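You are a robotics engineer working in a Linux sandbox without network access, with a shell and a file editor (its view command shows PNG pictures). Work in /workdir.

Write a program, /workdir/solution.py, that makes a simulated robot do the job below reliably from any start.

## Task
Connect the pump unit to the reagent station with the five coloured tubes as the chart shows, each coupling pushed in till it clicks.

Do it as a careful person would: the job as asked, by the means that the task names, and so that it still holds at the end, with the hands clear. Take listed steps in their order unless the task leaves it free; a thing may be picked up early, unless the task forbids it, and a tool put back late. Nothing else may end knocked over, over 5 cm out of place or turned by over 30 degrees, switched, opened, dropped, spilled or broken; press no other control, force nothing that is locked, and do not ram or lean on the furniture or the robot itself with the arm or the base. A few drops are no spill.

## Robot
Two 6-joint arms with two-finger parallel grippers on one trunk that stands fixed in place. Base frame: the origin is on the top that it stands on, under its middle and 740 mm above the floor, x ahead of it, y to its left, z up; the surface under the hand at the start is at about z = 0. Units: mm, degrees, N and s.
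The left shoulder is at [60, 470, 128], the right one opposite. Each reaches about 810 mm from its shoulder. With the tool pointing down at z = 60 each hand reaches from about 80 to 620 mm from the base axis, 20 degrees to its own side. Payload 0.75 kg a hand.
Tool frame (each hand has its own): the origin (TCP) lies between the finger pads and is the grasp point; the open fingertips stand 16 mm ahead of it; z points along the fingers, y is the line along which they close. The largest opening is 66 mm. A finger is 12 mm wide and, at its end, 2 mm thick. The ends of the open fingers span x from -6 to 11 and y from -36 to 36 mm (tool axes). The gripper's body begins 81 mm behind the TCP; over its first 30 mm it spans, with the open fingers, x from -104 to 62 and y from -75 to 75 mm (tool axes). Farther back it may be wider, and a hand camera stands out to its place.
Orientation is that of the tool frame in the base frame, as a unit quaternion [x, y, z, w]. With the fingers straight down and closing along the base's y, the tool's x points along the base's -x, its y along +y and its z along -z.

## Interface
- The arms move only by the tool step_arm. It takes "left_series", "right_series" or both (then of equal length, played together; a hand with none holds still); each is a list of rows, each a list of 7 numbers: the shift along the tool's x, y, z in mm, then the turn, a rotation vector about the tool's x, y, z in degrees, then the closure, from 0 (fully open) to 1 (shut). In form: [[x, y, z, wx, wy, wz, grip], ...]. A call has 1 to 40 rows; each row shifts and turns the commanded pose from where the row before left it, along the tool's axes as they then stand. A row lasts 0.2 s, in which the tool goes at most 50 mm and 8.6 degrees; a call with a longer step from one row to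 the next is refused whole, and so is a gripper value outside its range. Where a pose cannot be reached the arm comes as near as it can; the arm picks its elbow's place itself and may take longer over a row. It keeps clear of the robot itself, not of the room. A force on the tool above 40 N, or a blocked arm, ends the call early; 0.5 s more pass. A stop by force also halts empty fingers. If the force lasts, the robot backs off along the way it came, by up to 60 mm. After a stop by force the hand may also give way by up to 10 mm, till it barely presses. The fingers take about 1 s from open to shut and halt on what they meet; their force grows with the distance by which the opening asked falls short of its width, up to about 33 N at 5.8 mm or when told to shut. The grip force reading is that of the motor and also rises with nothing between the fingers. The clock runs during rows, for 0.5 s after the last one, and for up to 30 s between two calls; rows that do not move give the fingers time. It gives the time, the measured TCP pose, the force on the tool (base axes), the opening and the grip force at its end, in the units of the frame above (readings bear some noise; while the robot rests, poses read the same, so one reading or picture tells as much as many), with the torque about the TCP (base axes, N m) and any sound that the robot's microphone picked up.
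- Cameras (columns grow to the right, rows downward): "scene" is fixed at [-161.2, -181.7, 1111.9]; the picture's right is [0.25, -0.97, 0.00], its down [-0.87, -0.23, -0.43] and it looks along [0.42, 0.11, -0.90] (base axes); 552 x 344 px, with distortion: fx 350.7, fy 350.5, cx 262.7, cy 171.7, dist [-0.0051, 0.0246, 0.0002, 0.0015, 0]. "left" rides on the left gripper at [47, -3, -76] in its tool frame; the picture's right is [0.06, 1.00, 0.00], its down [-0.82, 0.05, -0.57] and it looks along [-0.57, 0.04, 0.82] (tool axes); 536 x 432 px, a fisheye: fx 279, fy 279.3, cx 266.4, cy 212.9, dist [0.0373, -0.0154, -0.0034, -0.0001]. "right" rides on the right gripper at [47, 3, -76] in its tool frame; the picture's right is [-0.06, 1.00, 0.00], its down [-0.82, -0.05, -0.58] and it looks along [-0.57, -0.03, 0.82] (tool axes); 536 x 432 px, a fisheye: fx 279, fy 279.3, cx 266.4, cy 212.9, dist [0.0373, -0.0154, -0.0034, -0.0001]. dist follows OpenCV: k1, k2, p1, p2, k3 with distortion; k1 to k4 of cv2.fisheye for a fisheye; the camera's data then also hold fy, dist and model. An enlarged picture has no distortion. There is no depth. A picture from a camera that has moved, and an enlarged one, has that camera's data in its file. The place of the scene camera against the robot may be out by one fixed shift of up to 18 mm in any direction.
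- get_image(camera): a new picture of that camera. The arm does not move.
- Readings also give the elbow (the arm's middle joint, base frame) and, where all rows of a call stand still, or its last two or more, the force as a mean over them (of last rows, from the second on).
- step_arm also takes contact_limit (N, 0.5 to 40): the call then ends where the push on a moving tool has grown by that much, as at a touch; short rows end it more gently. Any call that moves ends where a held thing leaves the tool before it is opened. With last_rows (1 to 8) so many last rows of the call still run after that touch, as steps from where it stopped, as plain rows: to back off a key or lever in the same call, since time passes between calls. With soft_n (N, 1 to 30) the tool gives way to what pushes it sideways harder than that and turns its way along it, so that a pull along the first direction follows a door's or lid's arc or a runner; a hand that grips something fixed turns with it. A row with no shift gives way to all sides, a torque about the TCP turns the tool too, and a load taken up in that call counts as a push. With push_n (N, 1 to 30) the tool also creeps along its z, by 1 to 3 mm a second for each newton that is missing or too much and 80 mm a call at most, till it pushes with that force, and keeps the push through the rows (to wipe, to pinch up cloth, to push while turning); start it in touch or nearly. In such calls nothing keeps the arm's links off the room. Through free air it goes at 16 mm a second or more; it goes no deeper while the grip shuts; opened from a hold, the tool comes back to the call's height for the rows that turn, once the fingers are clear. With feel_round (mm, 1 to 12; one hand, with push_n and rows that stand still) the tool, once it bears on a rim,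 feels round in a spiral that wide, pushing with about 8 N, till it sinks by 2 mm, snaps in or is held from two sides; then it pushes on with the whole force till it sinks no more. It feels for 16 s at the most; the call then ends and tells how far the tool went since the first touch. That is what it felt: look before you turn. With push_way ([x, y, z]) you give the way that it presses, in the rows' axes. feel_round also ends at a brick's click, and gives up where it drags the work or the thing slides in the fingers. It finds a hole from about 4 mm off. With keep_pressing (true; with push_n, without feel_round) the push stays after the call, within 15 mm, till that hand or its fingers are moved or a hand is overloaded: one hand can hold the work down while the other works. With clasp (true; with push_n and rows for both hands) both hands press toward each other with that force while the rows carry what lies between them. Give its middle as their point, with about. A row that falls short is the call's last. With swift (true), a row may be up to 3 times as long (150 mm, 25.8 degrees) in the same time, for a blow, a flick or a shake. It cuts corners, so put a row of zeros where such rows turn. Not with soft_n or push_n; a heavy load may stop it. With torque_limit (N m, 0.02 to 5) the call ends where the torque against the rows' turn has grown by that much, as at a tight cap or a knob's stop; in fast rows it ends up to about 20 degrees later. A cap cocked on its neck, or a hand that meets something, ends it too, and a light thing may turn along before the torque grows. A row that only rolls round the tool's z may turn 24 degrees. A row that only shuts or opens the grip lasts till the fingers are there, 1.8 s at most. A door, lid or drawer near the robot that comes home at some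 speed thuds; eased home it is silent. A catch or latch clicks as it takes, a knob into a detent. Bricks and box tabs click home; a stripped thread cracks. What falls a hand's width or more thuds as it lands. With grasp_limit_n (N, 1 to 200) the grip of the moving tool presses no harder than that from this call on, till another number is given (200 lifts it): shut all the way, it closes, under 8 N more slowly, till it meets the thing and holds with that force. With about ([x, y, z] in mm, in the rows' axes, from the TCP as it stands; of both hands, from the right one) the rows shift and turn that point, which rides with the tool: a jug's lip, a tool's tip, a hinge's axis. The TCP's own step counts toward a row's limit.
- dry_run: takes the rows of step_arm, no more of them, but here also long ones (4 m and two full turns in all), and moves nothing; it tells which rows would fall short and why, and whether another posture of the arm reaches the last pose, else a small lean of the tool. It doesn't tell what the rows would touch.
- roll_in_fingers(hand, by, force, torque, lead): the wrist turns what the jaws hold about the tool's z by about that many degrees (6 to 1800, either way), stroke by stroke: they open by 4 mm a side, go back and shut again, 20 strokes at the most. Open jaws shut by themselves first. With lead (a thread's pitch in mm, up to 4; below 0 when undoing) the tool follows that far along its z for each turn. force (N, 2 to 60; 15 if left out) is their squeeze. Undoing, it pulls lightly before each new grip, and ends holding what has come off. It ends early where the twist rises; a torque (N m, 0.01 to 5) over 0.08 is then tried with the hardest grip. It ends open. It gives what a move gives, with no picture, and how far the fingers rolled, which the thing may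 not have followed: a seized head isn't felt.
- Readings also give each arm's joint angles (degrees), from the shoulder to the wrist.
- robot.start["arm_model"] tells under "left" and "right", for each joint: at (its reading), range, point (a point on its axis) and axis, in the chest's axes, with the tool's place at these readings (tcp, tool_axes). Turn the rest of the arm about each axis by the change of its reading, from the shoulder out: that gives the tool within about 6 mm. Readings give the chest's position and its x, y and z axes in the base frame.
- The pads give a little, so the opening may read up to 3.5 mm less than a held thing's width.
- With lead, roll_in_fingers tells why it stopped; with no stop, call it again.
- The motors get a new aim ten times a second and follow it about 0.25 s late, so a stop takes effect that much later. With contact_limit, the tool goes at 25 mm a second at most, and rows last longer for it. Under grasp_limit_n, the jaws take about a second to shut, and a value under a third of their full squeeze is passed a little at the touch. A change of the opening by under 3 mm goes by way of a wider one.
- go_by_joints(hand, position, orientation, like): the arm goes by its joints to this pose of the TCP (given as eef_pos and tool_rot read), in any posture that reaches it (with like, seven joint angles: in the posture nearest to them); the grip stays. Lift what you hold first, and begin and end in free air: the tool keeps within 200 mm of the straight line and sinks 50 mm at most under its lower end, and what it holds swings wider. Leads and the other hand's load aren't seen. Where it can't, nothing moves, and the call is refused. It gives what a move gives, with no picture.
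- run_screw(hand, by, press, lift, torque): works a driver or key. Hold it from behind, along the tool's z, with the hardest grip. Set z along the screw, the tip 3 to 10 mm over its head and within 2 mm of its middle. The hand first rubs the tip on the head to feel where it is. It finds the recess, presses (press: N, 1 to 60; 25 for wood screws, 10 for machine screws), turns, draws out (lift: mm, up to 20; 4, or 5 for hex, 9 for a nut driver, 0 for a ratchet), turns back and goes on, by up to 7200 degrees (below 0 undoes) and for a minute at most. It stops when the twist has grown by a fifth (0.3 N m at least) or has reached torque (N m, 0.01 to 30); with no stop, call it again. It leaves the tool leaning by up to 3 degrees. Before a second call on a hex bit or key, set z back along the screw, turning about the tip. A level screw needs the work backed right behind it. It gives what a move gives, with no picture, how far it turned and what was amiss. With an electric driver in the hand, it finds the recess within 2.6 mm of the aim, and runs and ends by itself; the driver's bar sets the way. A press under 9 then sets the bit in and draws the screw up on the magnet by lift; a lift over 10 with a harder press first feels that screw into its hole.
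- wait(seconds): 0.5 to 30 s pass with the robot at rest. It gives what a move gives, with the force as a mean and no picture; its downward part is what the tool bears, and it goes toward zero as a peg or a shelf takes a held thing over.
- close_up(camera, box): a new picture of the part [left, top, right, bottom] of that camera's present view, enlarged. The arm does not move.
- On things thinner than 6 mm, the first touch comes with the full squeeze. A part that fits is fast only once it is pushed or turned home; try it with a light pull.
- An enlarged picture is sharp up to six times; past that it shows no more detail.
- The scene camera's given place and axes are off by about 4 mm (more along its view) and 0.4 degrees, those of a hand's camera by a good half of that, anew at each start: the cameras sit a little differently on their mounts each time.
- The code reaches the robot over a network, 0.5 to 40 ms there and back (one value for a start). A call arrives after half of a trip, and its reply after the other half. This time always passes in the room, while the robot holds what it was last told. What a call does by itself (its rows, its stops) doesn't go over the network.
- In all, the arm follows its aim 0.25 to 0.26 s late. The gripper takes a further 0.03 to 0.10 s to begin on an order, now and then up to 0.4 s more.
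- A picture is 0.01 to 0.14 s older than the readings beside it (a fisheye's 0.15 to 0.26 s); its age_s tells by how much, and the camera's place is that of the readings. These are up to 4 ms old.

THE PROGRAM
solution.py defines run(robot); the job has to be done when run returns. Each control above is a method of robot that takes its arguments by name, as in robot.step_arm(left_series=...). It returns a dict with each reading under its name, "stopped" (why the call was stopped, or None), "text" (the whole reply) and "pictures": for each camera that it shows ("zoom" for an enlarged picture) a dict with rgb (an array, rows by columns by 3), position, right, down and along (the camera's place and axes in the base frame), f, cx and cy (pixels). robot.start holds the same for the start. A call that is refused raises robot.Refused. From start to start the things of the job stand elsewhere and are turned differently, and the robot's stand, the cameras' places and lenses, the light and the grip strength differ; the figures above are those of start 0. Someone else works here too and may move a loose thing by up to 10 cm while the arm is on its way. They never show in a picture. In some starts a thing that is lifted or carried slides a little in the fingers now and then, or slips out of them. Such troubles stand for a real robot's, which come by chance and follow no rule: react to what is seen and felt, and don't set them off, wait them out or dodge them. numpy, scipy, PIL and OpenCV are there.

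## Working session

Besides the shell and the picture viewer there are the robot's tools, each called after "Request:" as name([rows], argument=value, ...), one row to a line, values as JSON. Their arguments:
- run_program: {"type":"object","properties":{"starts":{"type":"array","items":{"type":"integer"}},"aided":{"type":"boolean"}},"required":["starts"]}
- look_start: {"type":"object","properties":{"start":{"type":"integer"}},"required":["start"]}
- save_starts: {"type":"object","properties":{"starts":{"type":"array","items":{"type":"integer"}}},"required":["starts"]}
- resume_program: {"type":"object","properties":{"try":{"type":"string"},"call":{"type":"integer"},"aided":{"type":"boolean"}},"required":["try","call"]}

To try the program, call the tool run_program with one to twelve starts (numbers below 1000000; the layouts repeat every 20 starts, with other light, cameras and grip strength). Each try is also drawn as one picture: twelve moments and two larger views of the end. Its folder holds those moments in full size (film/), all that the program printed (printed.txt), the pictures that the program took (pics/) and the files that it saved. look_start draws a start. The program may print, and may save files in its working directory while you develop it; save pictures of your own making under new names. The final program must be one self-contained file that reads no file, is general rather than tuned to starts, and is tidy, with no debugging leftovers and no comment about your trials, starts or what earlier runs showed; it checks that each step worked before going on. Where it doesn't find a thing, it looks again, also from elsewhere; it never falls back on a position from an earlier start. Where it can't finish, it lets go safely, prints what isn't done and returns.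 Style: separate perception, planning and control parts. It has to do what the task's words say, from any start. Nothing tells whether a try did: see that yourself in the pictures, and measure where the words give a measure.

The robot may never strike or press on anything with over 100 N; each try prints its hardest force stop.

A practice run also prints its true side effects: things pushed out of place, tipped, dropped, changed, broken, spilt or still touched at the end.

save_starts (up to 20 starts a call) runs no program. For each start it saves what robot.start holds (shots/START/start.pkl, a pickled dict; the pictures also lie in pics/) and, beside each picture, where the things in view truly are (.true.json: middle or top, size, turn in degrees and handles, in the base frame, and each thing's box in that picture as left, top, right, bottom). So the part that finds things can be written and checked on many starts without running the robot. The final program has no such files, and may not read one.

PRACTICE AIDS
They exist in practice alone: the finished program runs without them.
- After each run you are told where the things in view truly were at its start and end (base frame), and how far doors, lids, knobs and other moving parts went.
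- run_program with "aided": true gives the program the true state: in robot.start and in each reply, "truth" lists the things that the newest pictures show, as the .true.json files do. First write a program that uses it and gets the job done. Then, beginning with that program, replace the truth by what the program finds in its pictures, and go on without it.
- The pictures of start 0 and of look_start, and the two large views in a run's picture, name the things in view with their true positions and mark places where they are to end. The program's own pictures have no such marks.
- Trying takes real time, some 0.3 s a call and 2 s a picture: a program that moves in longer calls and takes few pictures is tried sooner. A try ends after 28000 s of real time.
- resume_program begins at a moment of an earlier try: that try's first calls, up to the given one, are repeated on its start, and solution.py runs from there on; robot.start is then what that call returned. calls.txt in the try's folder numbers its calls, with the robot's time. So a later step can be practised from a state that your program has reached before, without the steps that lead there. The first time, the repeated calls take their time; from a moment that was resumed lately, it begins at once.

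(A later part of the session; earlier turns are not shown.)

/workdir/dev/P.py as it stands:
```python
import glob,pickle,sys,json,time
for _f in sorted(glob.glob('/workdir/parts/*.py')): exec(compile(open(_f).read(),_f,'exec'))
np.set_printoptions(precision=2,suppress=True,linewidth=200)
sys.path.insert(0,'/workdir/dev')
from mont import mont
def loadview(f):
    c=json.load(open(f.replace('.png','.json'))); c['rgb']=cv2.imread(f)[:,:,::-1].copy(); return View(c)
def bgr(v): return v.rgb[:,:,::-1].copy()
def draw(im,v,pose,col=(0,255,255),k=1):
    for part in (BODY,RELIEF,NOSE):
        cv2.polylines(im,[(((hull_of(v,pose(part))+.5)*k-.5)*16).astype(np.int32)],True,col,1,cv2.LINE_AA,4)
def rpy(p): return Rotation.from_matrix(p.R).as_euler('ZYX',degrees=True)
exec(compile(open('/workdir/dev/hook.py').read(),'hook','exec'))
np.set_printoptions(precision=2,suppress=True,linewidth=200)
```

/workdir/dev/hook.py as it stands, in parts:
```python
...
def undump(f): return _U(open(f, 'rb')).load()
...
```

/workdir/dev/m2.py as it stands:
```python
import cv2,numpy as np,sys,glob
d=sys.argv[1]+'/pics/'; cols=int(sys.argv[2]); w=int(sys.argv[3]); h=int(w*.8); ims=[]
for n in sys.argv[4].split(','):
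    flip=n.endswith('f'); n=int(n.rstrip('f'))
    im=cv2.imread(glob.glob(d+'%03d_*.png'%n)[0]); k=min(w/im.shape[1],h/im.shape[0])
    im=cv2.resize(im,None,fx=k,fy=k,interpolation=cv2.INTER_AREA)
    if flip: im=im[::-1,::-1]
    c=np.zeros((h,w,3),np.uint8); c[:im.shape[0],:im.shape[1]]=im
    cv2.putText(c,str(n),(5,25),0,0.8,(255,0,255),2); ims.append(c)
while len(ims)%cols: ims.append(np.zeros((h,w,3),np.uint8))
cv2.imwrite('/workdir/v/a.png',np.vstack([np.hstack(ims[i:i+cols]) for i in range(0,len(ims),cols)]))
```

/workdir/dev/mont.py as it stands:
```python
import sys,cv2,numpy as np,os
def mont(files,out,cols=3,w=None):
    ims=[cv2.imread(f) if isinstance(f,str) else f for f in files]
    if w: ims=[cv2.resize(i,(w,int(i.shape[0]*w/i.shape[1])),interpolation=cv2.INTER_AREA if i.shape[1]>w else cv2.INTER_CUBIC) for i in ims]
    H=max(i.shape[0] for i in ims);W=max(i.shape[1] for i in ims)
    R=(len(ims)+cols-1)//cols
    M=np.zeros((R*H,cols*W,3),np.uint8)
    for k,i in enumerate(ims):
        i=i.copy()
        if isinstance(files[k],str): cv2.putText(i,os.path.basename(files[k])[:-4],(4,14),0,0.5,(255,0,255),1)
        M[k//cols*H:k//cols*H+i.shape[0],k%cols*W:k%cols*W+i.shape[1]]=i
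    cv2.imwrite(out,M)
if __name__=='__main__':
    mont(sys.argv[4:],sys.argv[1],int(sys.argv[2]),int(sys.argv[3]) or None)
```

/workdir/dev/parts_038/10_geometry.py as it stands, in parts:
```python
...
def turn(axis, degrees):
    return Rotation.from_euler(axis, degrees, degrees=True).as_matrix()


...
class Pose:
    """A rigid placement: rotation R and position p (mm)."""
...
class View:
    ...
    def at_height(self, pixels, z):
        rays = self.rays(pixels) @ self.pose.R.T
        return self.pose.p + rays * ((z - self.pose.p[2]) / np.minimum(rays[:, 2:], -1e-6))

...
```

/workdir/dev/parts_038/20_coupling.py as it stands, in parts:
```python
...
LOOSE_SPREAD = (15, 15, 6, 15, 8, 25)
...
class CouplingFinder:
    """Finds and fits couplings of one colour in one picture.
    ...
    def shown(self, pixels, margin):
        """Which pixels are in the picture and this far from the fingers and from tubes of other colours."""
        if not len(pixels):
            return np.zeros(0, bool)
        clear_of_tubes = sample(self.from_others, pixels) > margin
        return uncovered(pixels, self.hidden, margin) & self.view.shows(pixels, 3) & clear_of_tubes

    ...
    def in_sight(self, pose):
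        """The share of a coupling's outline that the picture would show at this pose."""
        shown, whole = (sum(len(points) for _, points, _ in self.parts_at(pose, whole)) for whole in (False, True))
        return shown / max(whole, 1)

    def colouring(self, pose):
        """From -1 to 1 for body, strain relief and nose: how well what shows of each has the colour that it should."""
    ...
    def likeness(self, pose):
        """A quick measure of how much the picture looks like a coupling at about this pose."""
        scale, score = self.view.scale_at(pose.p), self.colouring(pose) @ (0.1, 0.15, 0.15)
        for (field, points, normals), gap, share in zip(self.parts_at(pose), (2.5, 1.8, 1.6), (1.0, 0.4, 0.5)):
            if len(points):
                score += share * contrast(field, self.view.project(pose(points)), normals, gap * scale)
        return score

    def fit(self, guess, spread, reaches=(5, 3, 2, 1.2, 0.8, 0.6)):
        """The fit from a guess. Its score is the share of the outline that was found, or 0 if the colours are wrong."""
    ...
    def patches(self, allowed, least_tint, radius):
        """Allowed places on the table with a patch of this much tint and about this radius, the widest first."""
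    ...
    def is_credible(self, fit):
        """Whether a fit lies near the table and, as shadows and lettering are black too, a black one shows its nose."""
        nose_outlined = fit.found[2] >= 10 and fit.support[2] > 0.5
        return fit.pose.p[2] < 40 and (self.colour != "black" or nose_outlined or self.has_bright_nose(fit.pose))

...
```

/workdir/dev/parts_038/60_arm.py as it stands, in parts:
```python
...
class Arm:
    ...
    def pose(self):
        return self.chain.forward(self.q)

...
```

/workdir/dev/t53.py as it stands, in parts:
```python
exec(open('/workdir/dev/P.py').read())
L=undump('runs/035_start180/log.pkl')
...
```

Request:
run_program(starts=[221,222,223,224,226,229,231,233,234,236,238,239])

```text
start 221: the program ran to its end; ended at 629 s after 452 calls; force stops 0; side effects: none; picture: runs/038_start221/film.png
truly, at the start (base frame, mm): blue tube middle [365.0, 83.0, 3.0]; blue coupling middle [410.0, 367.0, 8.0], turned 66.0 degrees; blue coupling middle [309.0, -200.0, 8.0], turned 84.0 degrees; green tube middle [277.0, -31.0, 3.0]; green coupling middle [273.0, 257.0, 8.0], turned -61.0 degrees; green coupling middle [282.0, -319.0, 8.0], turned -69.0 degrees; red tube middle [417.0, 67.0, 3.0]; red coupling middle [460.0, 351.0, 8.0], turned -54.0 degrees; red coupling middle [373.0, -218.0, 8.0], turned -55.0 degrees; yellow tube middle [186.0, 119.0, 3.0]; yellow coupling middle [190.0, 407.0, 8.0], turned -65.0 degrees; yellow coupling middle [182.0, -169.0, 8.0], turned -108.0 degrees; black tube middle [343.0, -16.0, 4.0]; black coupling middle [371.0, 270.0, 8.0], turned 43.0 degrees; black coupling middle [331.0, -304.0, 8.0], turned 1.0 degrees
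truly, at the end (base frame, mm): blue tube middle [308.0, 48.0, 28.0]; blue coupling middle [448.0, 160.0, 60.0], turned 55.0 degrees; blue coupling middle [448.0, -52.0, 60.0], turned 58.0 degrees; green tube middle [331.0, 79.0, 34.0]; green coupling middle [448.0, 268.0, 60.0], turned -88.0 degrees; green coupling middle [448.0, -106.0, 60.0], turned -98.0 degrees; red tube middle [309.0, -64.0, 26.0]; red coupling middle [447.0, 52.0, 60.0], turned 3.0 degrees; red coupling middle [448.0, -160.0, 60.0], turned -168.0 degrees; yellow tube middle [349.0, -1.0, 42.0]; yellow coupling middle [448.0, 214.0, 60.0], turned 22.0 degrees; yellow coupling middle [448.0, -214.0, 60.0], turned 107.0 degrees; black tube middle [335.0, -82.0, 26.0]; black coupling middle [448.0, 106.0, 60.0], turned 8.0 degrees; black coupling middle [448.0, -268.0, 60.0], turned 72.0 degrees
All five tubes are connected.

start 222: the program ran to its end; ended at 661 s after 433 calls; force stops 0; side effects: none; picture: runs/038_start222/film.png
truly, at the start (base frame, mm): blue tube middle [200.0, 39.0, 3.0]; blue coupling middle [193.0, 327.0, 8.0], turned -89.0 degrees; blue coupling middle [206.0, -249.0, 8.0], turned -97.0 degrees; green tube middle [105.0, 35.0, 3.0]; green coupling middle [83.0, 323.0, 8.0], turned -57.0 degrees; green coupling middle [128.0, -252.0, 8.0], turned -65.0 degrees; red tube middle [254.0, -102.0, 3.0]; red coupling middle [266.0, 185.0, 8.0], turned -48.0 degrees; red coupling middle [242.0, -390.0, 8.0], turned -49.0 degrees; yellow tube middle [63.0, 51.0, 3.0]; yellow coupling middle [42.0, 338.0, 8.0], turned -60.0 degrees; yellow coupling middle [84.0, -236.0, 8.0], turned -103.0 degrees; black tube middle [168.0, -48.0, 3.0];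 black coupling middle [161.0, 240.0, 8.0], turned -60.0 degrees; black coupling middle [175.0, -336.0, 8.0], turned -68.0 degrees
truly, at the end (base frame, mm): blue tube middle [170.0, -39.0, 28.0]; blue coupling middle [298.0, 110.0, 60.0], turned 54.0 degrees; blue coupling middle [298.0, -102.0, 60.0], turned -108.0 degrees; green tube middle [202.0, 29.0, 50.0]; green coupling middle [297.0, 218.0, 60.0], turned -88.0 degrees; green coupling middle [298.0, -156.0, 60.0], turned 117.0 degrees; red tube middle [157.0, -97.0, 25.0]; red coupling middle [298.0, 2.0, 60.0], turned -55.0 degrees; red coupling middle [298.0, -210.0, 60.0], turned -123.0 degrees; yellow tube middle [198.0, -51.0, 42.0]; yellow coupling middle [298.0, 164.0, 60.0], turned -173.0 degrees; yellow coupling middle [298.0, -264.0, 60.0], turned -106.0 degrees; black tube middle [186.0, -121.0, 26.0]; black coupling middle [298.0, 56.0, 60.0], turned 69.0 degrees; black coupling middle [298.0, -318.0, 60.0], turned -139.0 degrees
Trouble with the red coupling for the pump: stopped in row 4 (left hand): the held thing left the tool; the commanded pose is now the measured one
All five tubes are connected.

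start 223: the program ran to its end; ended at 589 s after 439 calls; force stops 0; side effects: none; picture: runs/038_start223/film.png
truly, at the start (base frame, mm): blue tube middle [389.0, 86.0, 3.0]; blue coupling middle [364.0, 373.0, 8.0], turned -77.0 degrees; blue coupling middle [435.0, -196.0, 8.0], turned 109.0 degrees; green tube middle [277.0, 24.0, 3.0]; green coupling middle [279.0, 313.0, 8.0], turned -62.0 degrees; green coupling middle [274.0, -263.0, 8.0], turned -70.0 degrees; red tube middle [427.0, -68.0, 4.0]; red coupling middle [445.0, 217.0, 8.0], turned -147.0 degrees; red coupling middle [385.0, -352.0, 8.0], turned 36.0 degrees; yellow tube middle [233.0, -79.0, 3.0]; yellow coupling middle [231.0, 210.0, 8.0], turned -64.0 degrees; yellow coupling middle [235.0, -366.0, 8.0], turned -107.0 degrees; black tube middle [309.0, -26.0, 3.0]; black coupling middle [311.0, 262.0, 8.0], turned -62.0 degrees; black coupling middle [308.0, -314.0, 8.0], turned -70.0 degrees
truly, at the end (base frame, mm): blue tube middle [320.0, 14.0, 28.0]; blue coupling middle [448.0, 160.0, 60.0], turned -13.0 degrees; blue coupling middle [448.0, -52.0, 60.0], turned -127.0 degrees; green tube middle [340.0, 63.0, 31.0]; green coupling middle [448.0, 268.0, 60.0], turned -18.0 degrees; green coupling middle [448.0, -106.0, 60.0], turned -80.0 degrees; red tube middle [315.0, -17.0, 31.0]; red coupling middle [448.0, 52.0, 60.0], turned -33.0 degrees; red coupling middle [448.0, -160.0, 60.0], turned -103.0 degrees; yellow tube middle [346.0, -2.0, 39.0]; yellow coupling middle [448.0, 214.0, 60.0], turned -63.0 degrees; yellow coupling middle [448.0, -214.0, 60.0], turned -82.0 degrees; black tube middle [337.0, -71.0, 25.0]; black coupling middle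 [448.0, 106.0, 60.0], turned -6.0 degrees; black coupling middle [448.0, -268.0, 60.0], turned 39.0 degrees
Trouble with the green coupling for the station: stopped in row 5 (right hand): the held thing left the tool; the commanded pose is now the measured one
All five tubes are connected.

start 224: the program ran to its end; ended at 635 s after 476 calls; force stops 0; side effects: none; picture: runs/038_start224/film.png
truly, at the start (base frame, mm): blue tube middle [195.0, 63.0, 3.0]; blue coupling middle [201.0, 351.0, 8.0], turned -91.0 degrees; blue coupling middle [189.0, -225.0, 8.0], turned -99.0 degrees; green tube middle [108.0, 39.0, 4.0]; green coupling middle [126.0, 325.0, 8.0], turned -58.0 degrees; green coupling middle [81.0, -247.0, 8.0], turned 104.0 degrees; red tube middle [317.0, -79.0, 3.0]; red coupling middle [308.0, 209.0, 8.0], turned -44.0 degrees; red coupling middle [325.0, -367.0, 8.0], turned -45.0 degrees; yellow tube middle [86.0, 22.0, 3.0]; yellow coupling middle [34.0, 305.0, 8.0], turned -79.0 degrees; yellow coupling middle [147.0, -257.0, 8.0], turned -59.0 degrees; black tube middle [238.0, -69.0, 3.0]; black coupling middle [230.0, 218.0, 8.0], turned -60.0 degrees; black coupling middle [246.0, -357.0, 8.0], turned -68.0 degrees
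truly, at the end (base frame, mm): blue tube middle [207.0, -2.0, 25.0]; blue coupling middle [348.0, 110.0, 60.0], turned -47.0 degrees; blue coupling middle [348.0, -102.0, 60.0], turned -152.0 degrees; green tube middle [231.0, 29.0, 34.0]; green coupling middle [347.0, 218.0, 60.0], turned 12.0 degrees; green coupling middle [348.0, -156.0, 60.0], turned -118.0 degrees; red tube middle [207.0, -105.0, 26.0]; red coupling middle [348.0, 2.0, 60.0], turned -73.0 degrees; red coupling middle [348.0, -210.0, 60.0], turned -171.0 degrees; yellow tube middle [248.0, -53.0, 43.0]; yellow coupling middle [348.0, 164.0, 60.0], turned 91.0 degrees; yellow coupling middle [348.0, -264.0, 60.0], turned -116.0 degrees; black tube middle [235.0, -133.0, 26.0]; black coupling middle [348.0, 56.0, 60.0], turned 88.0 degrees; black coupling middle [348.0, -318.0, 60.0], turned -152.0 degrees
All five tubes are connected.

start 226: the program ran to its end; ended at 592 s after 411 calls; force stops 0; side effects: none; picture: runs/038_start226/film.png
truly, at the start (base frame, mm): blue tube middle [319.0, 97.0, 3.0]; blue coupling middle [303.0, 385.0, 8.0], turned 101.0 degrees; blue coupling middle [331.0, -190.0, 8.0], turned 106.0 degrees; green tube middle [225.0, 94.0, 4.0]; green coupling middle [230.0, 373.0, 8.0], turned -93.0 degrees; green coupling middle [148.0, -180.0, 8.0], turned -57.0 degrees; red tube middle [296.0, 26.0, 4.0]; red coupling middle [333.0, 312.0, 8.0], turned -97.0 degrees; red coupling middle [272.0, -260.0, 8.0], turned 40.0 degrees; yellow tube middle [107.0, -17.0, 3.0]; yellow coupling middle [93.0, 271.0, 8.0], turned -61.0 degrees; yellow coupling middle [121.0, -304.0, 8.0], turned -104.0 degrees; black tube middle [190.0, 28.0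, 3.0]; black coupling middle [164.0, 315.0, 8.0], turned -63.0 degrees; black coupling middle [200.0, -258.0, 8.0], turned -69.0 degrees
truly, at the end (base frame, mm): blue tube middle [222.0, 13.0, 27.0]; blue coupling middle [348.0, 160.0, 60.0], turned 66.0 degrees; blue coupling middle [348.0, -52.0, 60.0], turned -138.0 degrees; green tube middle [242.0, 63.0, 27.0]; green coupling middle [348.0, 268.0, 60.0], turned -38.0 degrees; green coupling middle [348.0, -106.0, 60.0], turned -92.0 degrees; red tube middle [214.0, -20.0, 28.0]; red coupling middle [348.0, 52.0, 60.0], turned -32.0 degrees; red coupling middle [348.0, -160.0, 60.0], turned 100.0 degrees; yellow tube middle [248.0, 0.0, 42.0]; yellow coupling middle [348.0, 214.0, 60.0], turned 80.0 degrees; yellow coupling middle [348.0, -214.0, 60.0], turned -141.0 degrees; black tube middle [235.0, -74.0, 26.0]; black coupling middle [348.0, 106.0, 60.0], turned -66.0 degrees; black coupling middle [348.0, -268.0, 60.0], turned -119.0 degrees
All five tubes are connected.

start 229: the program ran to its end; ended at 1256 s after 568 calls; force stops 0; side effects: none; picture: runs/038_start229/film.png
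truly, at the start (base frame, mm): blue tube middle [268.0, 58.0, 5.0]; blue coupling middle [296.0, 344.0, 8.0], turned -6.0 degrees; blue coupling middle [190.0, -216.0, 8.0], turned 155.0 degrees; green tube middle [218.0, -135.0, 4.0]; green coupling middle [229.0, 152.0, 8.0], turned 29.0 degrees; green coupling middle [229.0, -422.0, 8.0], turned -87.0 degrees; red tube middle [208.0, 64.0, 4.0]; red coupling middle [157.0, 347.0, 8.0], turned 134.0 degrees; red coupling middle [265.0, -218.0, 9.0], turned -75.0 degrees; yellow tube middle [70.0, -12.0, 3.0]; yellow coupling middle [114.0, 271.0, 8.0], turned 69.0 degrees; yellow coupling middle [33.0, -297.0, 8.0], turned -34.0 degrees; black tube middle [92.0, 60.0, 4.0]; black coupling middle [13.0, 336.0, 8.0], turned -47.0 degrees; black coupling middle [146.0, -222.0, 8.0], turned -56.0 degrees
truly, at the end (base frame, mm): blue tube middle [177.0, -15.0, 31.0]; blue coupling middle [298.0, 110.0, 60.0], turned -90.0 degrees; blue coupling middle [298.0, -102.0, 60.0], turned -111.0 degrees; green tube middle [187.0, 29.0, 24.0]; green coupling middle [298.0, 218.0, 60.0], turned -62.0 degrees; green coupling middle [298.0, -156.0, 60.0], turned 142.0 degrees; red tube middle [191.0, -59.0, 24.0]; red coupling middle [298.0, 2.0, 60.0], turned 97.0 degrees; red coupling middle [298.0, -210.0, 60.0], turned -154.0 degrees; yellow tube middle [197.0, -42.0, 32.0]; yellow coupling middle [298.0, 164.0, 60.0], turned -47.0 degrees; yellow coupling middle [298.0, -264.0, 60.0], turned 123.0 degrees; black tube middle [170.0, -152.0, 22.0]; black coupling middle [195.0, 108.0, 14.0], turned -172.0 degrees; black coupling middle [297.0, -318.0, 60.0], turned -146.0 degrees
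Trouble with the black coupling for the pump: it is not to be seen where it lay
Trouble with the black coupling for the pump: it is not to be seen where it lay
Trouble with the black coupling for the pump: it was not found
Trouble with the black coupling for the pump: it is not to be seen where it lay
Trouble with the black coupling for the pump: it was not found
Trouble with the black coupling for the pump: it is not to be seen where it lay
Trouble with the black coupling for the pump: it is not to be seen where it lay
Trouble with the black coupling for the pump: it was not found
Not connected: the black coupling for the pump

start 231: the program ran to its end; ended at 974 s after 628 calls; force stops 0; side effects: none; picture: runs/038_start231/film.png
truly, at the start (base frame, mm): blue tube middle [290.0, -81.0, 3.0]; blue coupling middle [251.0, 204.0, 8.0], turned -84.0 degrees; blue coupling middle [330.0, -366.0, 8.0], turned -94.0 degrees; green tube middle [197.0, -102.0, 3.0]; green coupling middle [158.0, 183.0, 8.0], turned -30.0 degrees; green coupling middle [239.0, -386.0, 8.0], turned -90.0 degrees; red tube middle [315.0, 2.0, 3.0]; red coupling middle [298.0, 289.0, 8.0], turned -42.0 degrees; red coupling middle [332.0, -286.0, 8.0], turned -43.0 degrees; yellow tube middle [107.0, 51.0, 3.0]; yellow coupling middle [140.0, 337.0, 8.0], turned -71.0 degrees; yellow coupling middle [74.0, -235.0, 8.0], turned -114.0 degrees; black tube middle [222.0, 47.0, 3.0]; black coupling middle [223.0, 335.0, 8.0], turned 30.0 degrees; black coupling middle [226.0, -241.0, 8.0], turned 101.0 degrees
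truly, at the end (base frame, mm): blue tube middle [228.0, 7.0, 32.0]; blue coupling middle [348.0, 160.0, 60.0], turned -90.0 degrees; blue coupling middle [348.0, -52.0, 60.0], turned -95.0 degrees; green tube middle [242.0, 55.0, 36.0]; green coupling middle [348.0, 268.0, 60.0], turned 6.0 degrees; green coupling middle [348.0, -106.0, 60.0], turned 107.0 degrees; red tube middle [215.0, -15.0, 30.0]; red coupling middle [348.0, 52.0, 60.0], turned -29.0 degrees; red coupling middle [348.0, -160.0, 60.0], turned -139.0 degrees; yellow tube middle [198.0, 35.0, 23.0]; yellow coupling middle [348.0, 214.0, 60.0], turned 103.0 degrees; yellow coupling middle [249.0, -215.0, 10.0], turned -53.0 degrees; black tube middle [238.0, -74.0, 23.0]; black coupling middle [348.0, 106.0, 60.0], turned -78.0 degrees; black coupling middle [348.0, -268.0, 60.0], turned -164.0 degrees
Trouble with the yellow coupling for the station: it is not to be seen where it lay
Trouble with the yellow coupling for the station: the fingers missed it
Trouble with the yellow coupling for the station: the fingers missed it
Trouble with the yellow coupling for the station: neither it nor its tube can be grasped
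Trouble with the yellow coupling for the station: the fingers missed it
Trouble with the yellow coupling for the station: the fingers missed it
Trouble with the yellow coupling for the station: the fingers missed it
Trouble with the yellow coupling for the station: the fingers missed it
Not connected: the yellow coupling for the station

start 233: the program ran to its end; ended at 592 s after 452 calls; force stops 0; side effects: none; picture: runs/038_start233/film.png
truly, at the start (base frame, mm): blue tube middle [416.0, -83.0, 3.0]; blue coupling middle [400.0, 204.0, 8.0], turned 95.0 degrees; blue coupling middle [446.0, -370.0, 8.0], turned 105.0 degrees; green tube middle [340.0, -91.0, 3.0]; green coupling middle [328.0, 197.0, 8.0], turned -11.0 degrees; green coupling middle [338.0, -378.0, 8.0], turned -32.0 degrees; red tube middle [374.0, 29.0, 3.0]; red coupling middle [359.0, 317.0, 8.0], turned 27.0 degrees; red coupling middle [386.0, -259.0, 8.0], turned 79.0 degrees; yellow tube middle [206.0, 97.0, 3.0]; yellow coupling middle [218.0, 385.0, 8.0], turned -67.0 degrees; yellow coupling middle [194.0, -191.0, 8.0], turned -109.0 degrees; black tube middle [304.0, 39.0, 3.0]; black coupling middle [288.0, 326.0, 8.0], turned -11.0 degrees; black coupling middle [310.0, -249.0, 8.0], turned 47.0 degrees
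truly, at the end (base frame, mm): blue tube middle [312.0, 39.0, 26.0]; blue coupling middle [448.0, 160.0, 60.0], turned 25.0 degrees; blue coupling middle [448.0, -52.0, 60.0], turned -125.0 degrees; green tube middle [331.0, 77.0, 36.0]; green coupling middle [448.0, 268.0, 60.0], turned 75.0 degrees; green coupling middle [448.0, -106.0, 60.0], turned -6.0 degrees; red tube middle [307.0, -62.0, 26.0]; red coupling middle [448.0, 52.0, 60.0], turned 101.0 degrees; red coupling middle [448.0, -160.0, 60.0], turned -105.0 degrees; yellow tube middle [347.0, 0.0, 44.0]; yellow coupling middle [448.0, 214.0, 60.0], turned -84.0 degrees; yellow coupling middle [448.0, -214.0, 60.0], turned -40.0 degrees; black tube middle [332.0, -88.0, 37.0]; black coupling middle [448.0, 106.0, 60.0], turned 168.0 degrees; black coupling middle [448.0, -268.0, 60.0], turned -37.0 degrees
Trouble with the green coupling for the station: it is not to be seen where it lay
All five tubes are connected.

start 234: the program ran to its end; ended at 643 s after 456 calls; force stops 0; side effects: none; picture: runs/038_start234/film.png
truly, at the start (base frame, mm): blue tube middle [268.0, 48.0, 3.0]; blue coupling middle [268.0, 336.0, 8.0], turned 92.0 degrees; blue coupling middle [251.0, -239.0, 8.0], turned 55.0 degrees; green tube middle [93.0, 69.0, 3.0]; green coupling middle [94.0, 357.0, 8.0], turned -62.0 degrees; green coupling middle [92.0, -219.0, 8.0], turned -70.0 degrees; red tube middle [307.0, -38.0, 3.0]; red coupling middle [327.0, 250.0, 8.0], turned 59.0 degrees; red coupling middle [278.0, -324.0, 8.0], turned 12.0 degrees; yellow tube middle [158.0, -154.0, 3.0]; yellow coupling middle [131.0, 133.0, 8.0], turned -59.0 degrees; yellow coupling middle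 [185.0, -441.0, 8.0], turned -102.0 degrees; black tube middle [209.0, 54.0, 3.0]; black coupling middle [228.0, 341.0, 8.0], turned -65.0 degrees; black coupling middle [190.0, -233.0, 8.0], turned -73.0 degrees
truly, at the end (base frame, mm): blue tube middle [231.0, -43.0, 27.0]; blue coupling middle [348.0, 110.0, 60.0], turned 72.0 degrees; blue coupling middle [348.0, -102.0, 60.0], turned -112.0 degrees; green tube middle [233.0, 29.0, 30.0]; green coupling middle [348.0, 218.0, 60.0], turned -72.0 degrees; green coupling middle [348.0, -156.0, 60.0], turned -83.0 degrees; red tube middle [207.0, -121.0, 28.0]; red coupling middle [348.0, 2.0, 60.0], turned -7.0 degrees; red coupling middle [348.0, -210.0, 60.0], turned -118.0 degrees; yellow tube middle [250.0, -50.0, 29.0]; yellow coupling middle [348.0, 164.0, 60.0], turned -13.0 degrees; yellow coupling middle [348.0, -264.0, 60.0], turned -94.0 degrees; black tube middle [241.0, -129.0, 25.0]; black coupling middle [348.0, 56.0, 60.0], turned 35.0 degrees; black coupling middle [348.0, -318.0, 60.0], turned -112.0 degrees
Trouble with the yellow coupling for the station: the fingers missed it
All five tubes are connected.

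start 236: the program ran to its end; ended at 600 s after 412 calls; force stops 0; side effects: none; picture: runs/038_start236/film.png
truly, at the start (base frame, mm): blue tube middle [267.0, 27.0, 3.0]; blue coupling middle [277.0, 315.0, 8.0], turned -91.0 degrees; blue coupling middle [257.0, -261.0, 8.0], turned -99.0 degrees; green tube middle [220.0, 32.0, 4.0]; green coupling middle [241.0, 315.0, 8.0], turned -130.0 degrees; green coupling middle [172.0, -250.0, 8.0], turned -43.0 degrees; red tube middle [325.0, -130.0, 4.0]; red coupling middle [304.0, 156.0, 8.0], turned 167.0 degrees; red coupling middle [377.0, -406.0, 9.0], turned 50.0 degrees; yellow tube middle [143.0, -54.0, 3.0]; yellow coupling middle [152.0, 234.0, 8.0], turned -66.0 degrees; yellow coupling middle [133.0, -342.0, 8.0], turned -109.0 degrees; black tube middle [203.0, -106.0, 3.0]; black coupling middle [192.0, 180.0, 8.0], turned 103.0 degrees; black coupling middle [187.0, -393.0, 8.0], turned -99.0 degrees
truly, at the end (base frame, mm): blue tube middle [220.0, -36.0, 26.0]; blue coupling middle [348.0, 110.0, 60.0], turned 51.0 degrees; blue coupling middle [348.0, -102.0, 60.0], turned 103.0 degrees; green tube middle [243.0, 12.0, 26.0]; green coupling middle [348.0, 218.0, 60.0], turned -24.0 degrees; green coupling middle [348.0, -156.0, 60.0], turned 96.0 degrees; red tube middle [238.0, -123.0, 39.0]; red coupling middle [348.0, 2.0, 60.0], turned -90.0 degrees; red coupling middle [348.0, -210.0, 60.0], turned -90.0 degrees; yellow tube middle [247.0, -52.0, 38.0]; yellow coupling middle [348.0, 164.0, 60.0], turned 49.0 degrees; yellow coupling middle [348.0, -264.0, 60.0], turned 59.0 degrees; black tube middle [237.0, -121.0, 23.0]; black coupling middle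 [348.0, 56.0, 60.0], turned 30.0 degrees; black coupling middle [348.0, -318.0, 60.0], turned -112.0 degrees
Trouble with the red coupling for the station: the fingers missed it
All five tubes are connected.

start 238: the program ran to its end; ended at 643 s after 449 calls; force stops 0; side effects: none; picture: runs/038_start238/film.png
truly, at the start (base frame, mm): blue tube middle [313.0, 26.0, 3.0]; blue coupling middle [328.0, 313.0, 8.0], turned -93.0 degrees; blue coupling middle [299.0, -262.0, 8.0], turned -101.0 degrees; green tube middle [195.0, 60.0, 4.0]; green coupling middle [256.0, 340.0, 8.0], turned -1.0 degrees; green coupling middle [149.0, -222.0, 8.0], turned 144.0 degrees; red tube middle [365.0, 16.0, 4.0]; red coupling middle [363.0, 303.0, 8.0], turned -178.0 degrees; red coupling middle [371.0, -271.0, 8.0], turned -179.0 degrees; yellow tube middle [180.0, 51.0, 4.0]; yellow coupling middle [185.0, 337.0, 8.0], turned -14.0 degrees; yellow coupling middle [195.0, -236.0, 8.0], turned -176.0 degrees; black tube middle [342.0, -133.0, 5.0]; black coupling middle [388.0, 150.0, 9.0], turned -104.0 degrees; black coupling middle [317.0, -420.0, 8.0], turned 24.0 degrees
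truly, at the end (base frame, mm): blue tube middle [258.0, -3.0, 24.0]; blue coupling middle [398.0, 110.0, 60.0], turned -6.0 degrees; blue coupling middle [398.0, -102.0, 60.0], turned -113.0 degrees; green tube middle [281.0, 29.0, 35.0]; green coupling middle [397.0, 218.0, 60.0], turned 67.0 degrees; green coupling middle [398.0, -156.0, 60.0], turned -38.0 degrees; red tube middle [305.0, -37.0, 29.0]; red coupling middle [398.0, 2.0, 60.0], turned -123.0 degrees; red coupling middle [398.0, -210.0, 60.0], turned -124.0 degrees; yellow tube middle [299.0, -49.0, 41.0]; yellow coupling middle [398.0, 164.0, 60.0], turned -103.0 degrees; yellow coupling middle [398.0, -264.0, 60.0], turned -92.0 degrees; black tube middle [302.0, -148.0, 35.0]; black coupling middle [398.0, 56.0, 60.0], turned -47.0 degrees; black coupling middle [398.0, -318.0, 60.0], turned 123.0 degrees
Trouble with the red coupling for the pump: stopped in row 1 (left hand): the held thing left the tool; the commanded pose is now the measured one
All five tubes are connected.

start 239: the program ran to its end; ended at 555 s after 407 calls; force stops 0; side effects: none; picture: runs/038_start239/film.png
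truly, at the start (base frame, mm): blue tube middle [325.0, -150.0, 3.0]; blue coupling middle [337.0, 138.0, 8.0], turned -93.0 degrees; blue coupling middle [312.0, -438.0, 8.0], turned -102.0 degrees; green tube middle [152.0, 53.0, 3.0]; green coupling middle [152.0, 341.0, 8.0], turned -62.0 degrees; green coupling middle [153.0, -235.0, 8.0], turned -69.0 degrees; red tube middle [296.0, -67.0, 3.0]; red coupling middle [305.0, 221.0, 8.0], turned -49.0 degrees; red coupling middle [286.0, -355.0, 8.0], turned -50.0 degrees; yellow tube middle [59.0, 12.0, 3.0]; yellow coupling middle [39.0, 299.0, 8.0], turned -60.0 degrees; yellow coupling middle [79.0, -275.0, 8.0], turned -103.0 degrees; black tube middle [221.0, -103.0, 3.0]; black coupling middle [204.0, 185.0, 8.0], turned -58.0 degrees; black coupling middle [238.0, -391.0, 8.0], turned -66.0 degrees
truly, at the end (base frame, mm): blue tube middle [231.0, -38.0, 32.0]; blue coupling middle [348.0, 110.0, 60.0], turned 44.0 degrees; blue coupling middle [348.0, -102.0, 60.0], turned -123.0 degrees; green tube middle [236.0, 37.0, 34.0]; green coupling middle [348.0, 218.0, 60.0], turned 103.0 degrees; green coupling middle [348.0, -156.0, 60.0], turned -62.0 degrees; red tube middle [216.0, -75.0, 24.0]; red coupling middle [348.0, 2.0, 60.0], turned -65.0 degrees; red coupling middle [348.0, -210.0, 60.0], turned -90.0 degrees; yellow tube middle [245.0, -50.0, 37.0]; yellow coupling middle [348.0, 164.0, 60.0], turned -87.0 degrees; yellow coupling middle [348.0, -263.0, 60.0], turned -133.0 degrees; black tube middle [233.0, -124.0, 32.0]; black coupling middle [348.0, 56.0, 60.0], turned -99.0 degrees; black coupling middle [348.0, -318.0, 60.0], turned -129.0 degrees
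All five tubes are connected.
```

```bash
cd /workdir; cmp solution.py dev/solution_038_clean.py; for s in 229 231; do echo $s; ls runs/038_start$s/pics | grep png | sed 's/\.png//;s/_zoom//' | tr '\n' ' ' | tail -c 900; echo; done
```

```text
229
 071 073 082 098 099 100 101 102 103 106 108 118 133 134 135 136 137 138 141 143 154 163 181 182 183 184 185 186 189 191 200 220 221 222 223 224 225 228 230 237 253 254 255 256 257 258 261 263 270 285 286 287 288 289 290 293 295 306 322 323 324 325 326 327 330 332 340 356 357 358 359 360 361 363 365 378 379_left 383 384 385 386 387 388 391_left 393_left 395 396 397 398 399 400 404 405_left 410 411 412 413 414 415 418_left 420_left 422_left 424_left 426_left 431 432 433 434 435 436 438 440 442 444 456 458 460 467 486 487 488 489 490 491 492 494 496 498 500 506 507_left 511 512 513 514 515 516 518_left 520_left 522_left 525_left 527_left 531 532 533 534 535 536 537 539 541 544 546 551 552_left 556 557 558 559 560 561 563_left 566 567 568 569 570 571 573 574_left 578 579 580 581 582 583 586_left 588_left 590_left 592_left 594_left 598 599 600 601 602 603 604 605 606 607 608 609 610 611 612 
231
274 275 276 277 280 282 290 305 306 307 308 309 310 313 315 323 331 346 347 348 349 350 351 353 355 364 379 380 381 382 383 384 386 388 397 411 412 413 414 415 416 418 420 428 436 437_right 441 442 443 444 445 446 448_right 450_right 452_right 454_right 457_right 459_right 461 462 463 464 465 466 468_right 470_right 472_right 474_right 476_right 478 490 491 492 493 494 495 497_right 499_right 501_right 503_right 505_right 507 519 520 521 522 523 524 526_right 528_right 530_right 532_right 534_right 536_right 538 543 544 545 546 547 548 550_right 552_right 554_right 556_right 558_right 560 572 573 574 575 576 577 579_right 581_right 583_right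 585_right 587_right 589 599 600 601 602 603 604 607_right 609_right 611_right 613_right 615_right 617 627 628 629 630 631 632 634_right 636_right 638_right 640_right 643_right 645_right 647 657 658 659 660 661 662 663 664 665 666 667 668 669 670 671 
```

View /workdir/runs/038_start231/film.png

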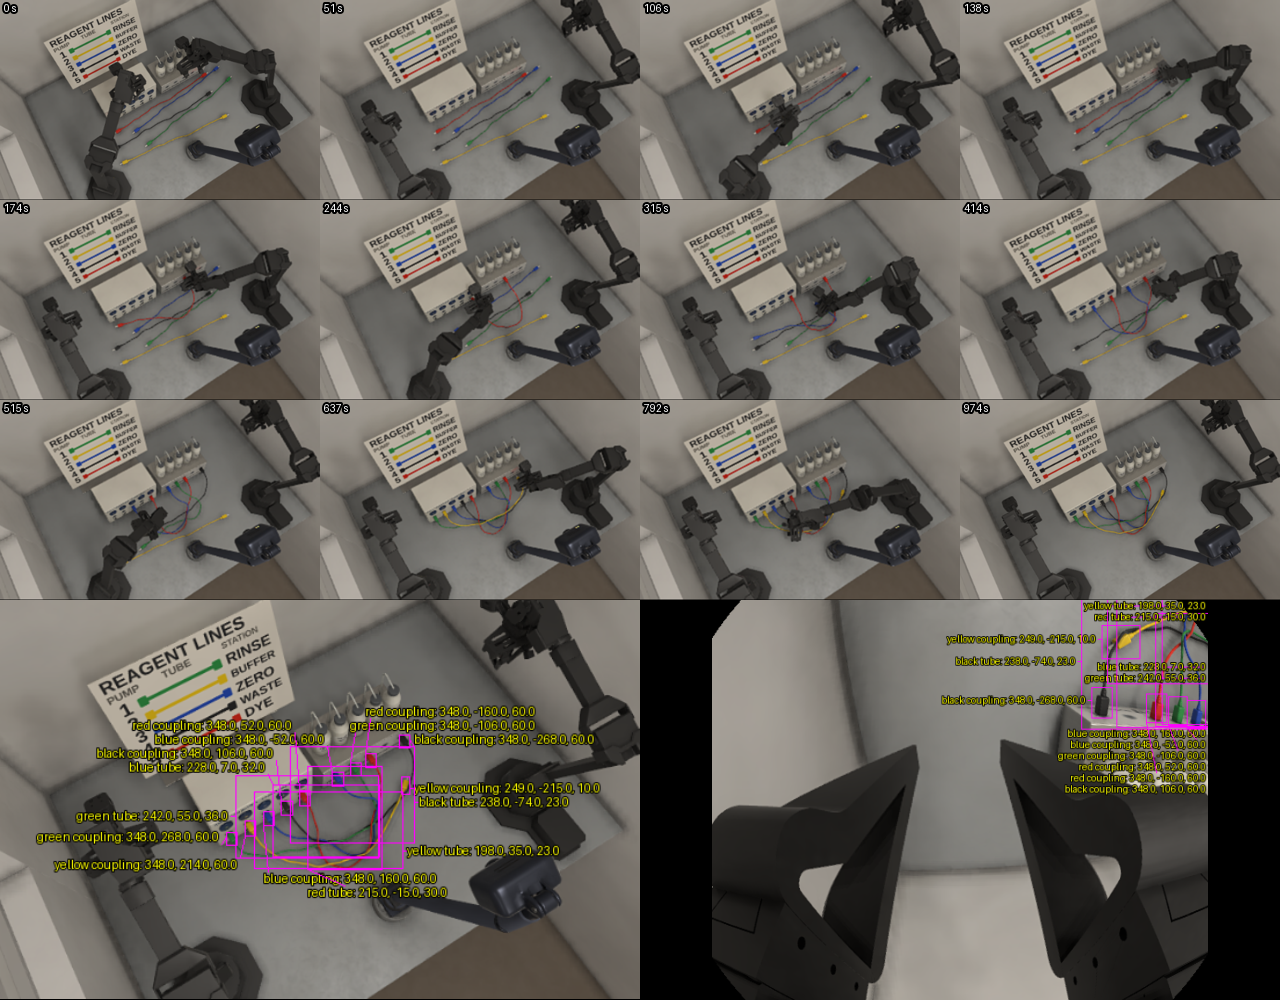

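```bash
cd /workdir && python3 dev/m2.py runs/038_start231 4 360 428f,436f,437f,444,448f,450f,452f,454f,457f,459f,476f,478f
```

```text
(no output)
```

View /workdir/v/a.png

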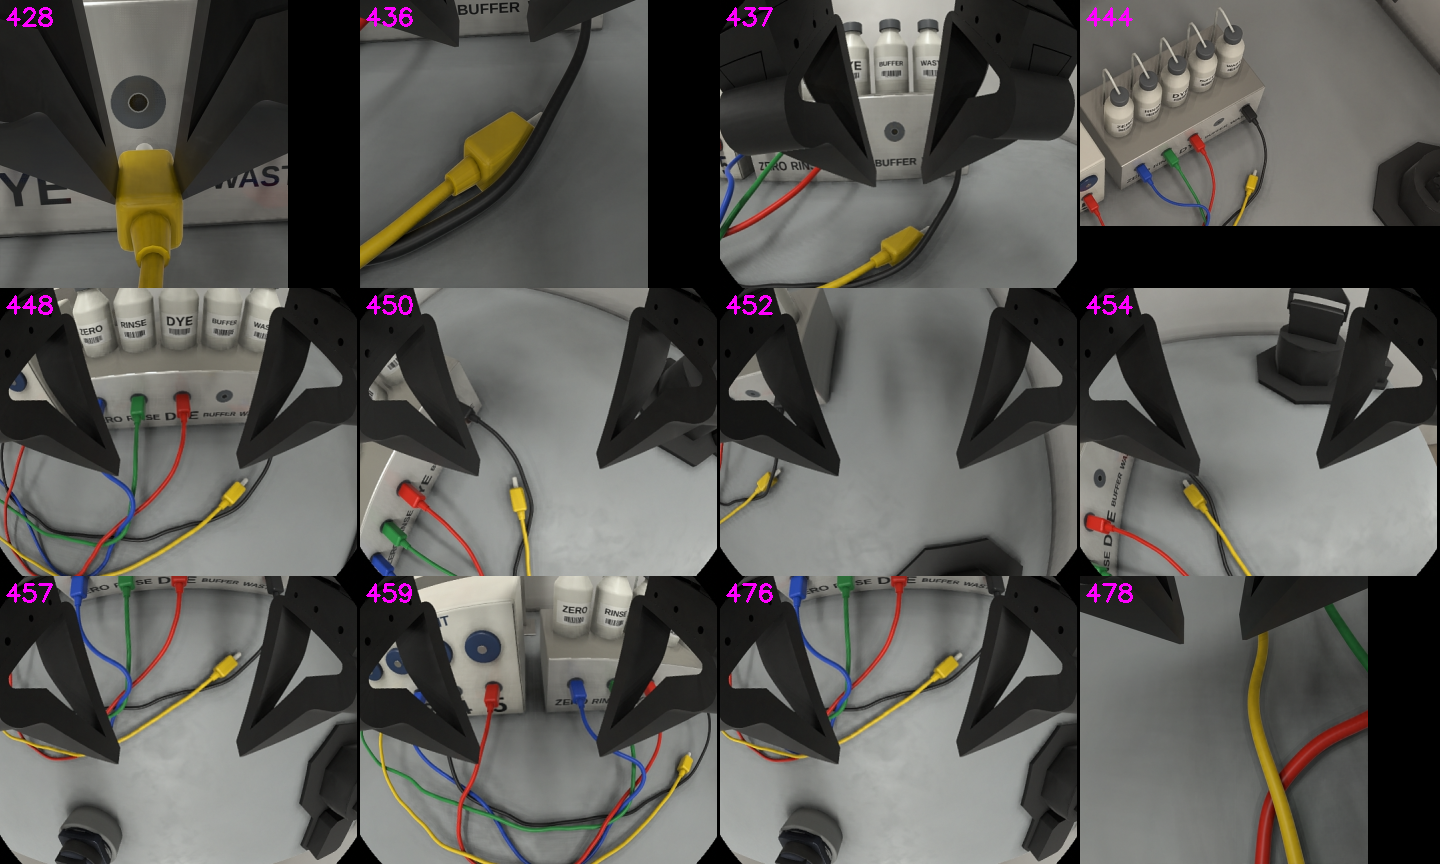

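```bash
cd /workdir && python3 dev/m2.py runs/038_start229 4 360 363f,365f,378f,379f,386,391f,393f,404f,506f,551f,573f,601
```

```text
(no output)
```

View /workdir/v/a.png

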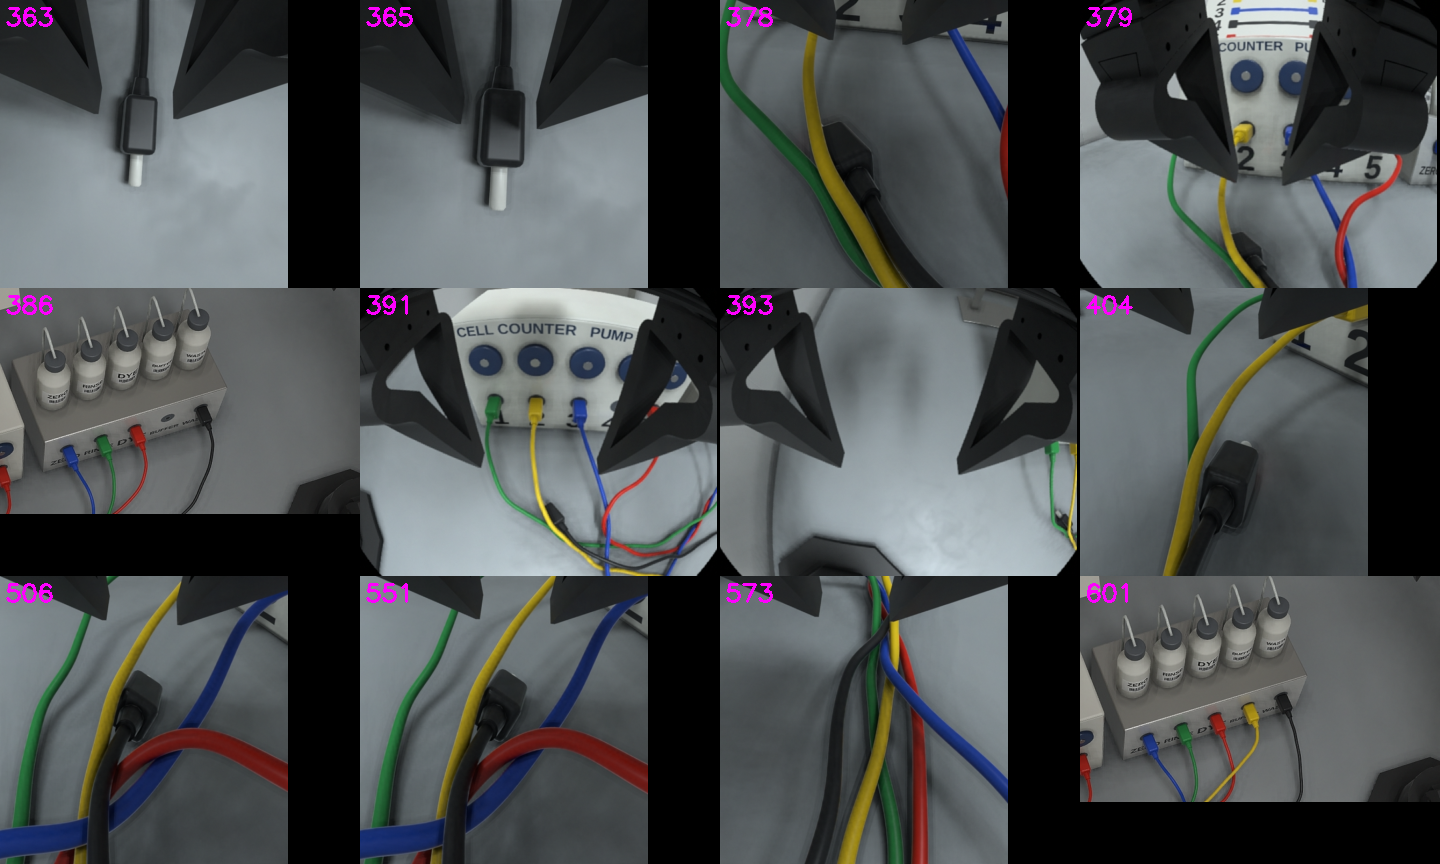

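```bash
cd /workdir && cat > dev/t55.py <<'E'
exec(open('/workdir/dev/P.py').read())
cases=[]
L=undump('runs/037_start227/log.pkl')
for e in L:
    if e['kind']=='view' and e['call'] in (402,469): cases.append((f"227:{e['call']}",e['view'],'yellow'))
for r,n,c in (('231',436,'yellow'),('229',378,'black'),('229',404,'black'),('229',506,'black')):
    v=loadview(f'runs/038_start{r}/pics/{n}_zoom.png'); cases.append((f'{r}:{n}',v,c))
pix={'227:402':(.46,.47),'227:469':(.5,.48),'231:436':(.52,.48),'229:378':(.5,.46),'229:404':(.53,.35),'229:506':(.52,.57)}
out=[]
for name,v,c in cases:
    F=CouplingFinder(v,c); px=np.array(pix[name])*v.size
    fits=[]
    for z in (8,16):
        place=v.at_height(px[None],z)[0]
        for h in range(0,360,20):
            for s in (0,20,35):
                for r in (0,40):
                    g=Pose(turn('z',h)@turn('y',s)@turn('x',r),place)
                    fits.append((F.likeness(g),g))
    fits=[F.fit(g,LOOSE_SPREAD) for _,g in sorted(fits,key=lambda t:-t[0])[:30]]
    fits.sort(key=lambda f:-f.found.sum()/max(f.shown.sum(),1))
    im=bgr(v); print(name,v.size,'patches',len(F.patches(on_open_table,F.least_tints[0],8)))
    for f in fits[:2]:
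        print('  ',f.pose.p.round(),rpy(f.pose).round(),'score %.2f'%f.score,f.shown,f.found,'col',F.colouring(f.pose).round(1),'sight %.2f'%F.in_sight(f.pose),F.is_credible(f))
    draw(im,v,fits[0].pose,(255,0,255)); out.append(im[::-1,::-1].copy())
mont(out,'v/a.png',3,400)
E
python3 dev/t55.py
```

```text
227:402 [536 536] patches 2
   [ 257. -276.   -5.] [-27.  28.  17.] score 0.65 [96  2  0] [65  0  0] col [1. 1. 0.] sight 1.00 True
   [ 236. -271.   18.] [-26.  33.  19.] score 0.53 [94  3  0] [53  0  0] col [1. 1. 0.] sight 1.00 True
227:469 [536 536] patches 11
   [ 258. -249.   10.] [-49.   3.   0.] score 0.00 [105  28  36] [97 19 22] col [ 0.1 -1.   1. ] sight 1.00 True
   [ 258. -249.   10.] [-49.   2.   0.] score 0.00 [106  31  41] [97 21 26] col [ 0.1 -1.   1. ] sight 1.00 True
231:436 [536 536] patches 2
   [ 245. -204.   12.] [-48.   6.   2.] score 0.58 [108  39  60] [58 31 31] col [0.9 1.  1. ] sight 1.00 True
   [ 245. -204.   12.] [-48.   6.   2.] score 0.58 [108  39  60] [58 31 31] col [0.9 1.  1. ] sight 1.00 True
229:378 [536 536] patches 10
   [168. 133.  18.] [-32.  59.  11.] score 0.00 [59  3 12] [32  1  5] col [ 0.9 -0.2  0. ] sight 0.58 True
   [156. 131.  33.] [-8. 47. 25.] score 0.00 [61  0  0] [22  0  0] col [ 0.9 -0.5  0. ] sight 0.64 False
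229:404 [536 536] patches 3
   [176. 141.   6.] [38. 17.  5.] score 0.80 [111  14  21] [83 14 21] col [1. 1. 0.] sight 1.00 True
   [176. 141.   6.] [38. 17.  5.] score 0.80 [110  15  21] [82 15 21] col [1. 1. 0.] sight 1.00 True
229:506 [536 536] patches 2
   [189. 110.   9.] [61. 22. 27.] score 0.84 [58  1  0] [58  0  0] col [1. 1. 0.] sight 0.69 False
   [189. 111.   8.] [60. 21. 27.] score 0.82 [61  4  7] [61  4  3] col [1. 1. 0.] sight 0.71 False
```

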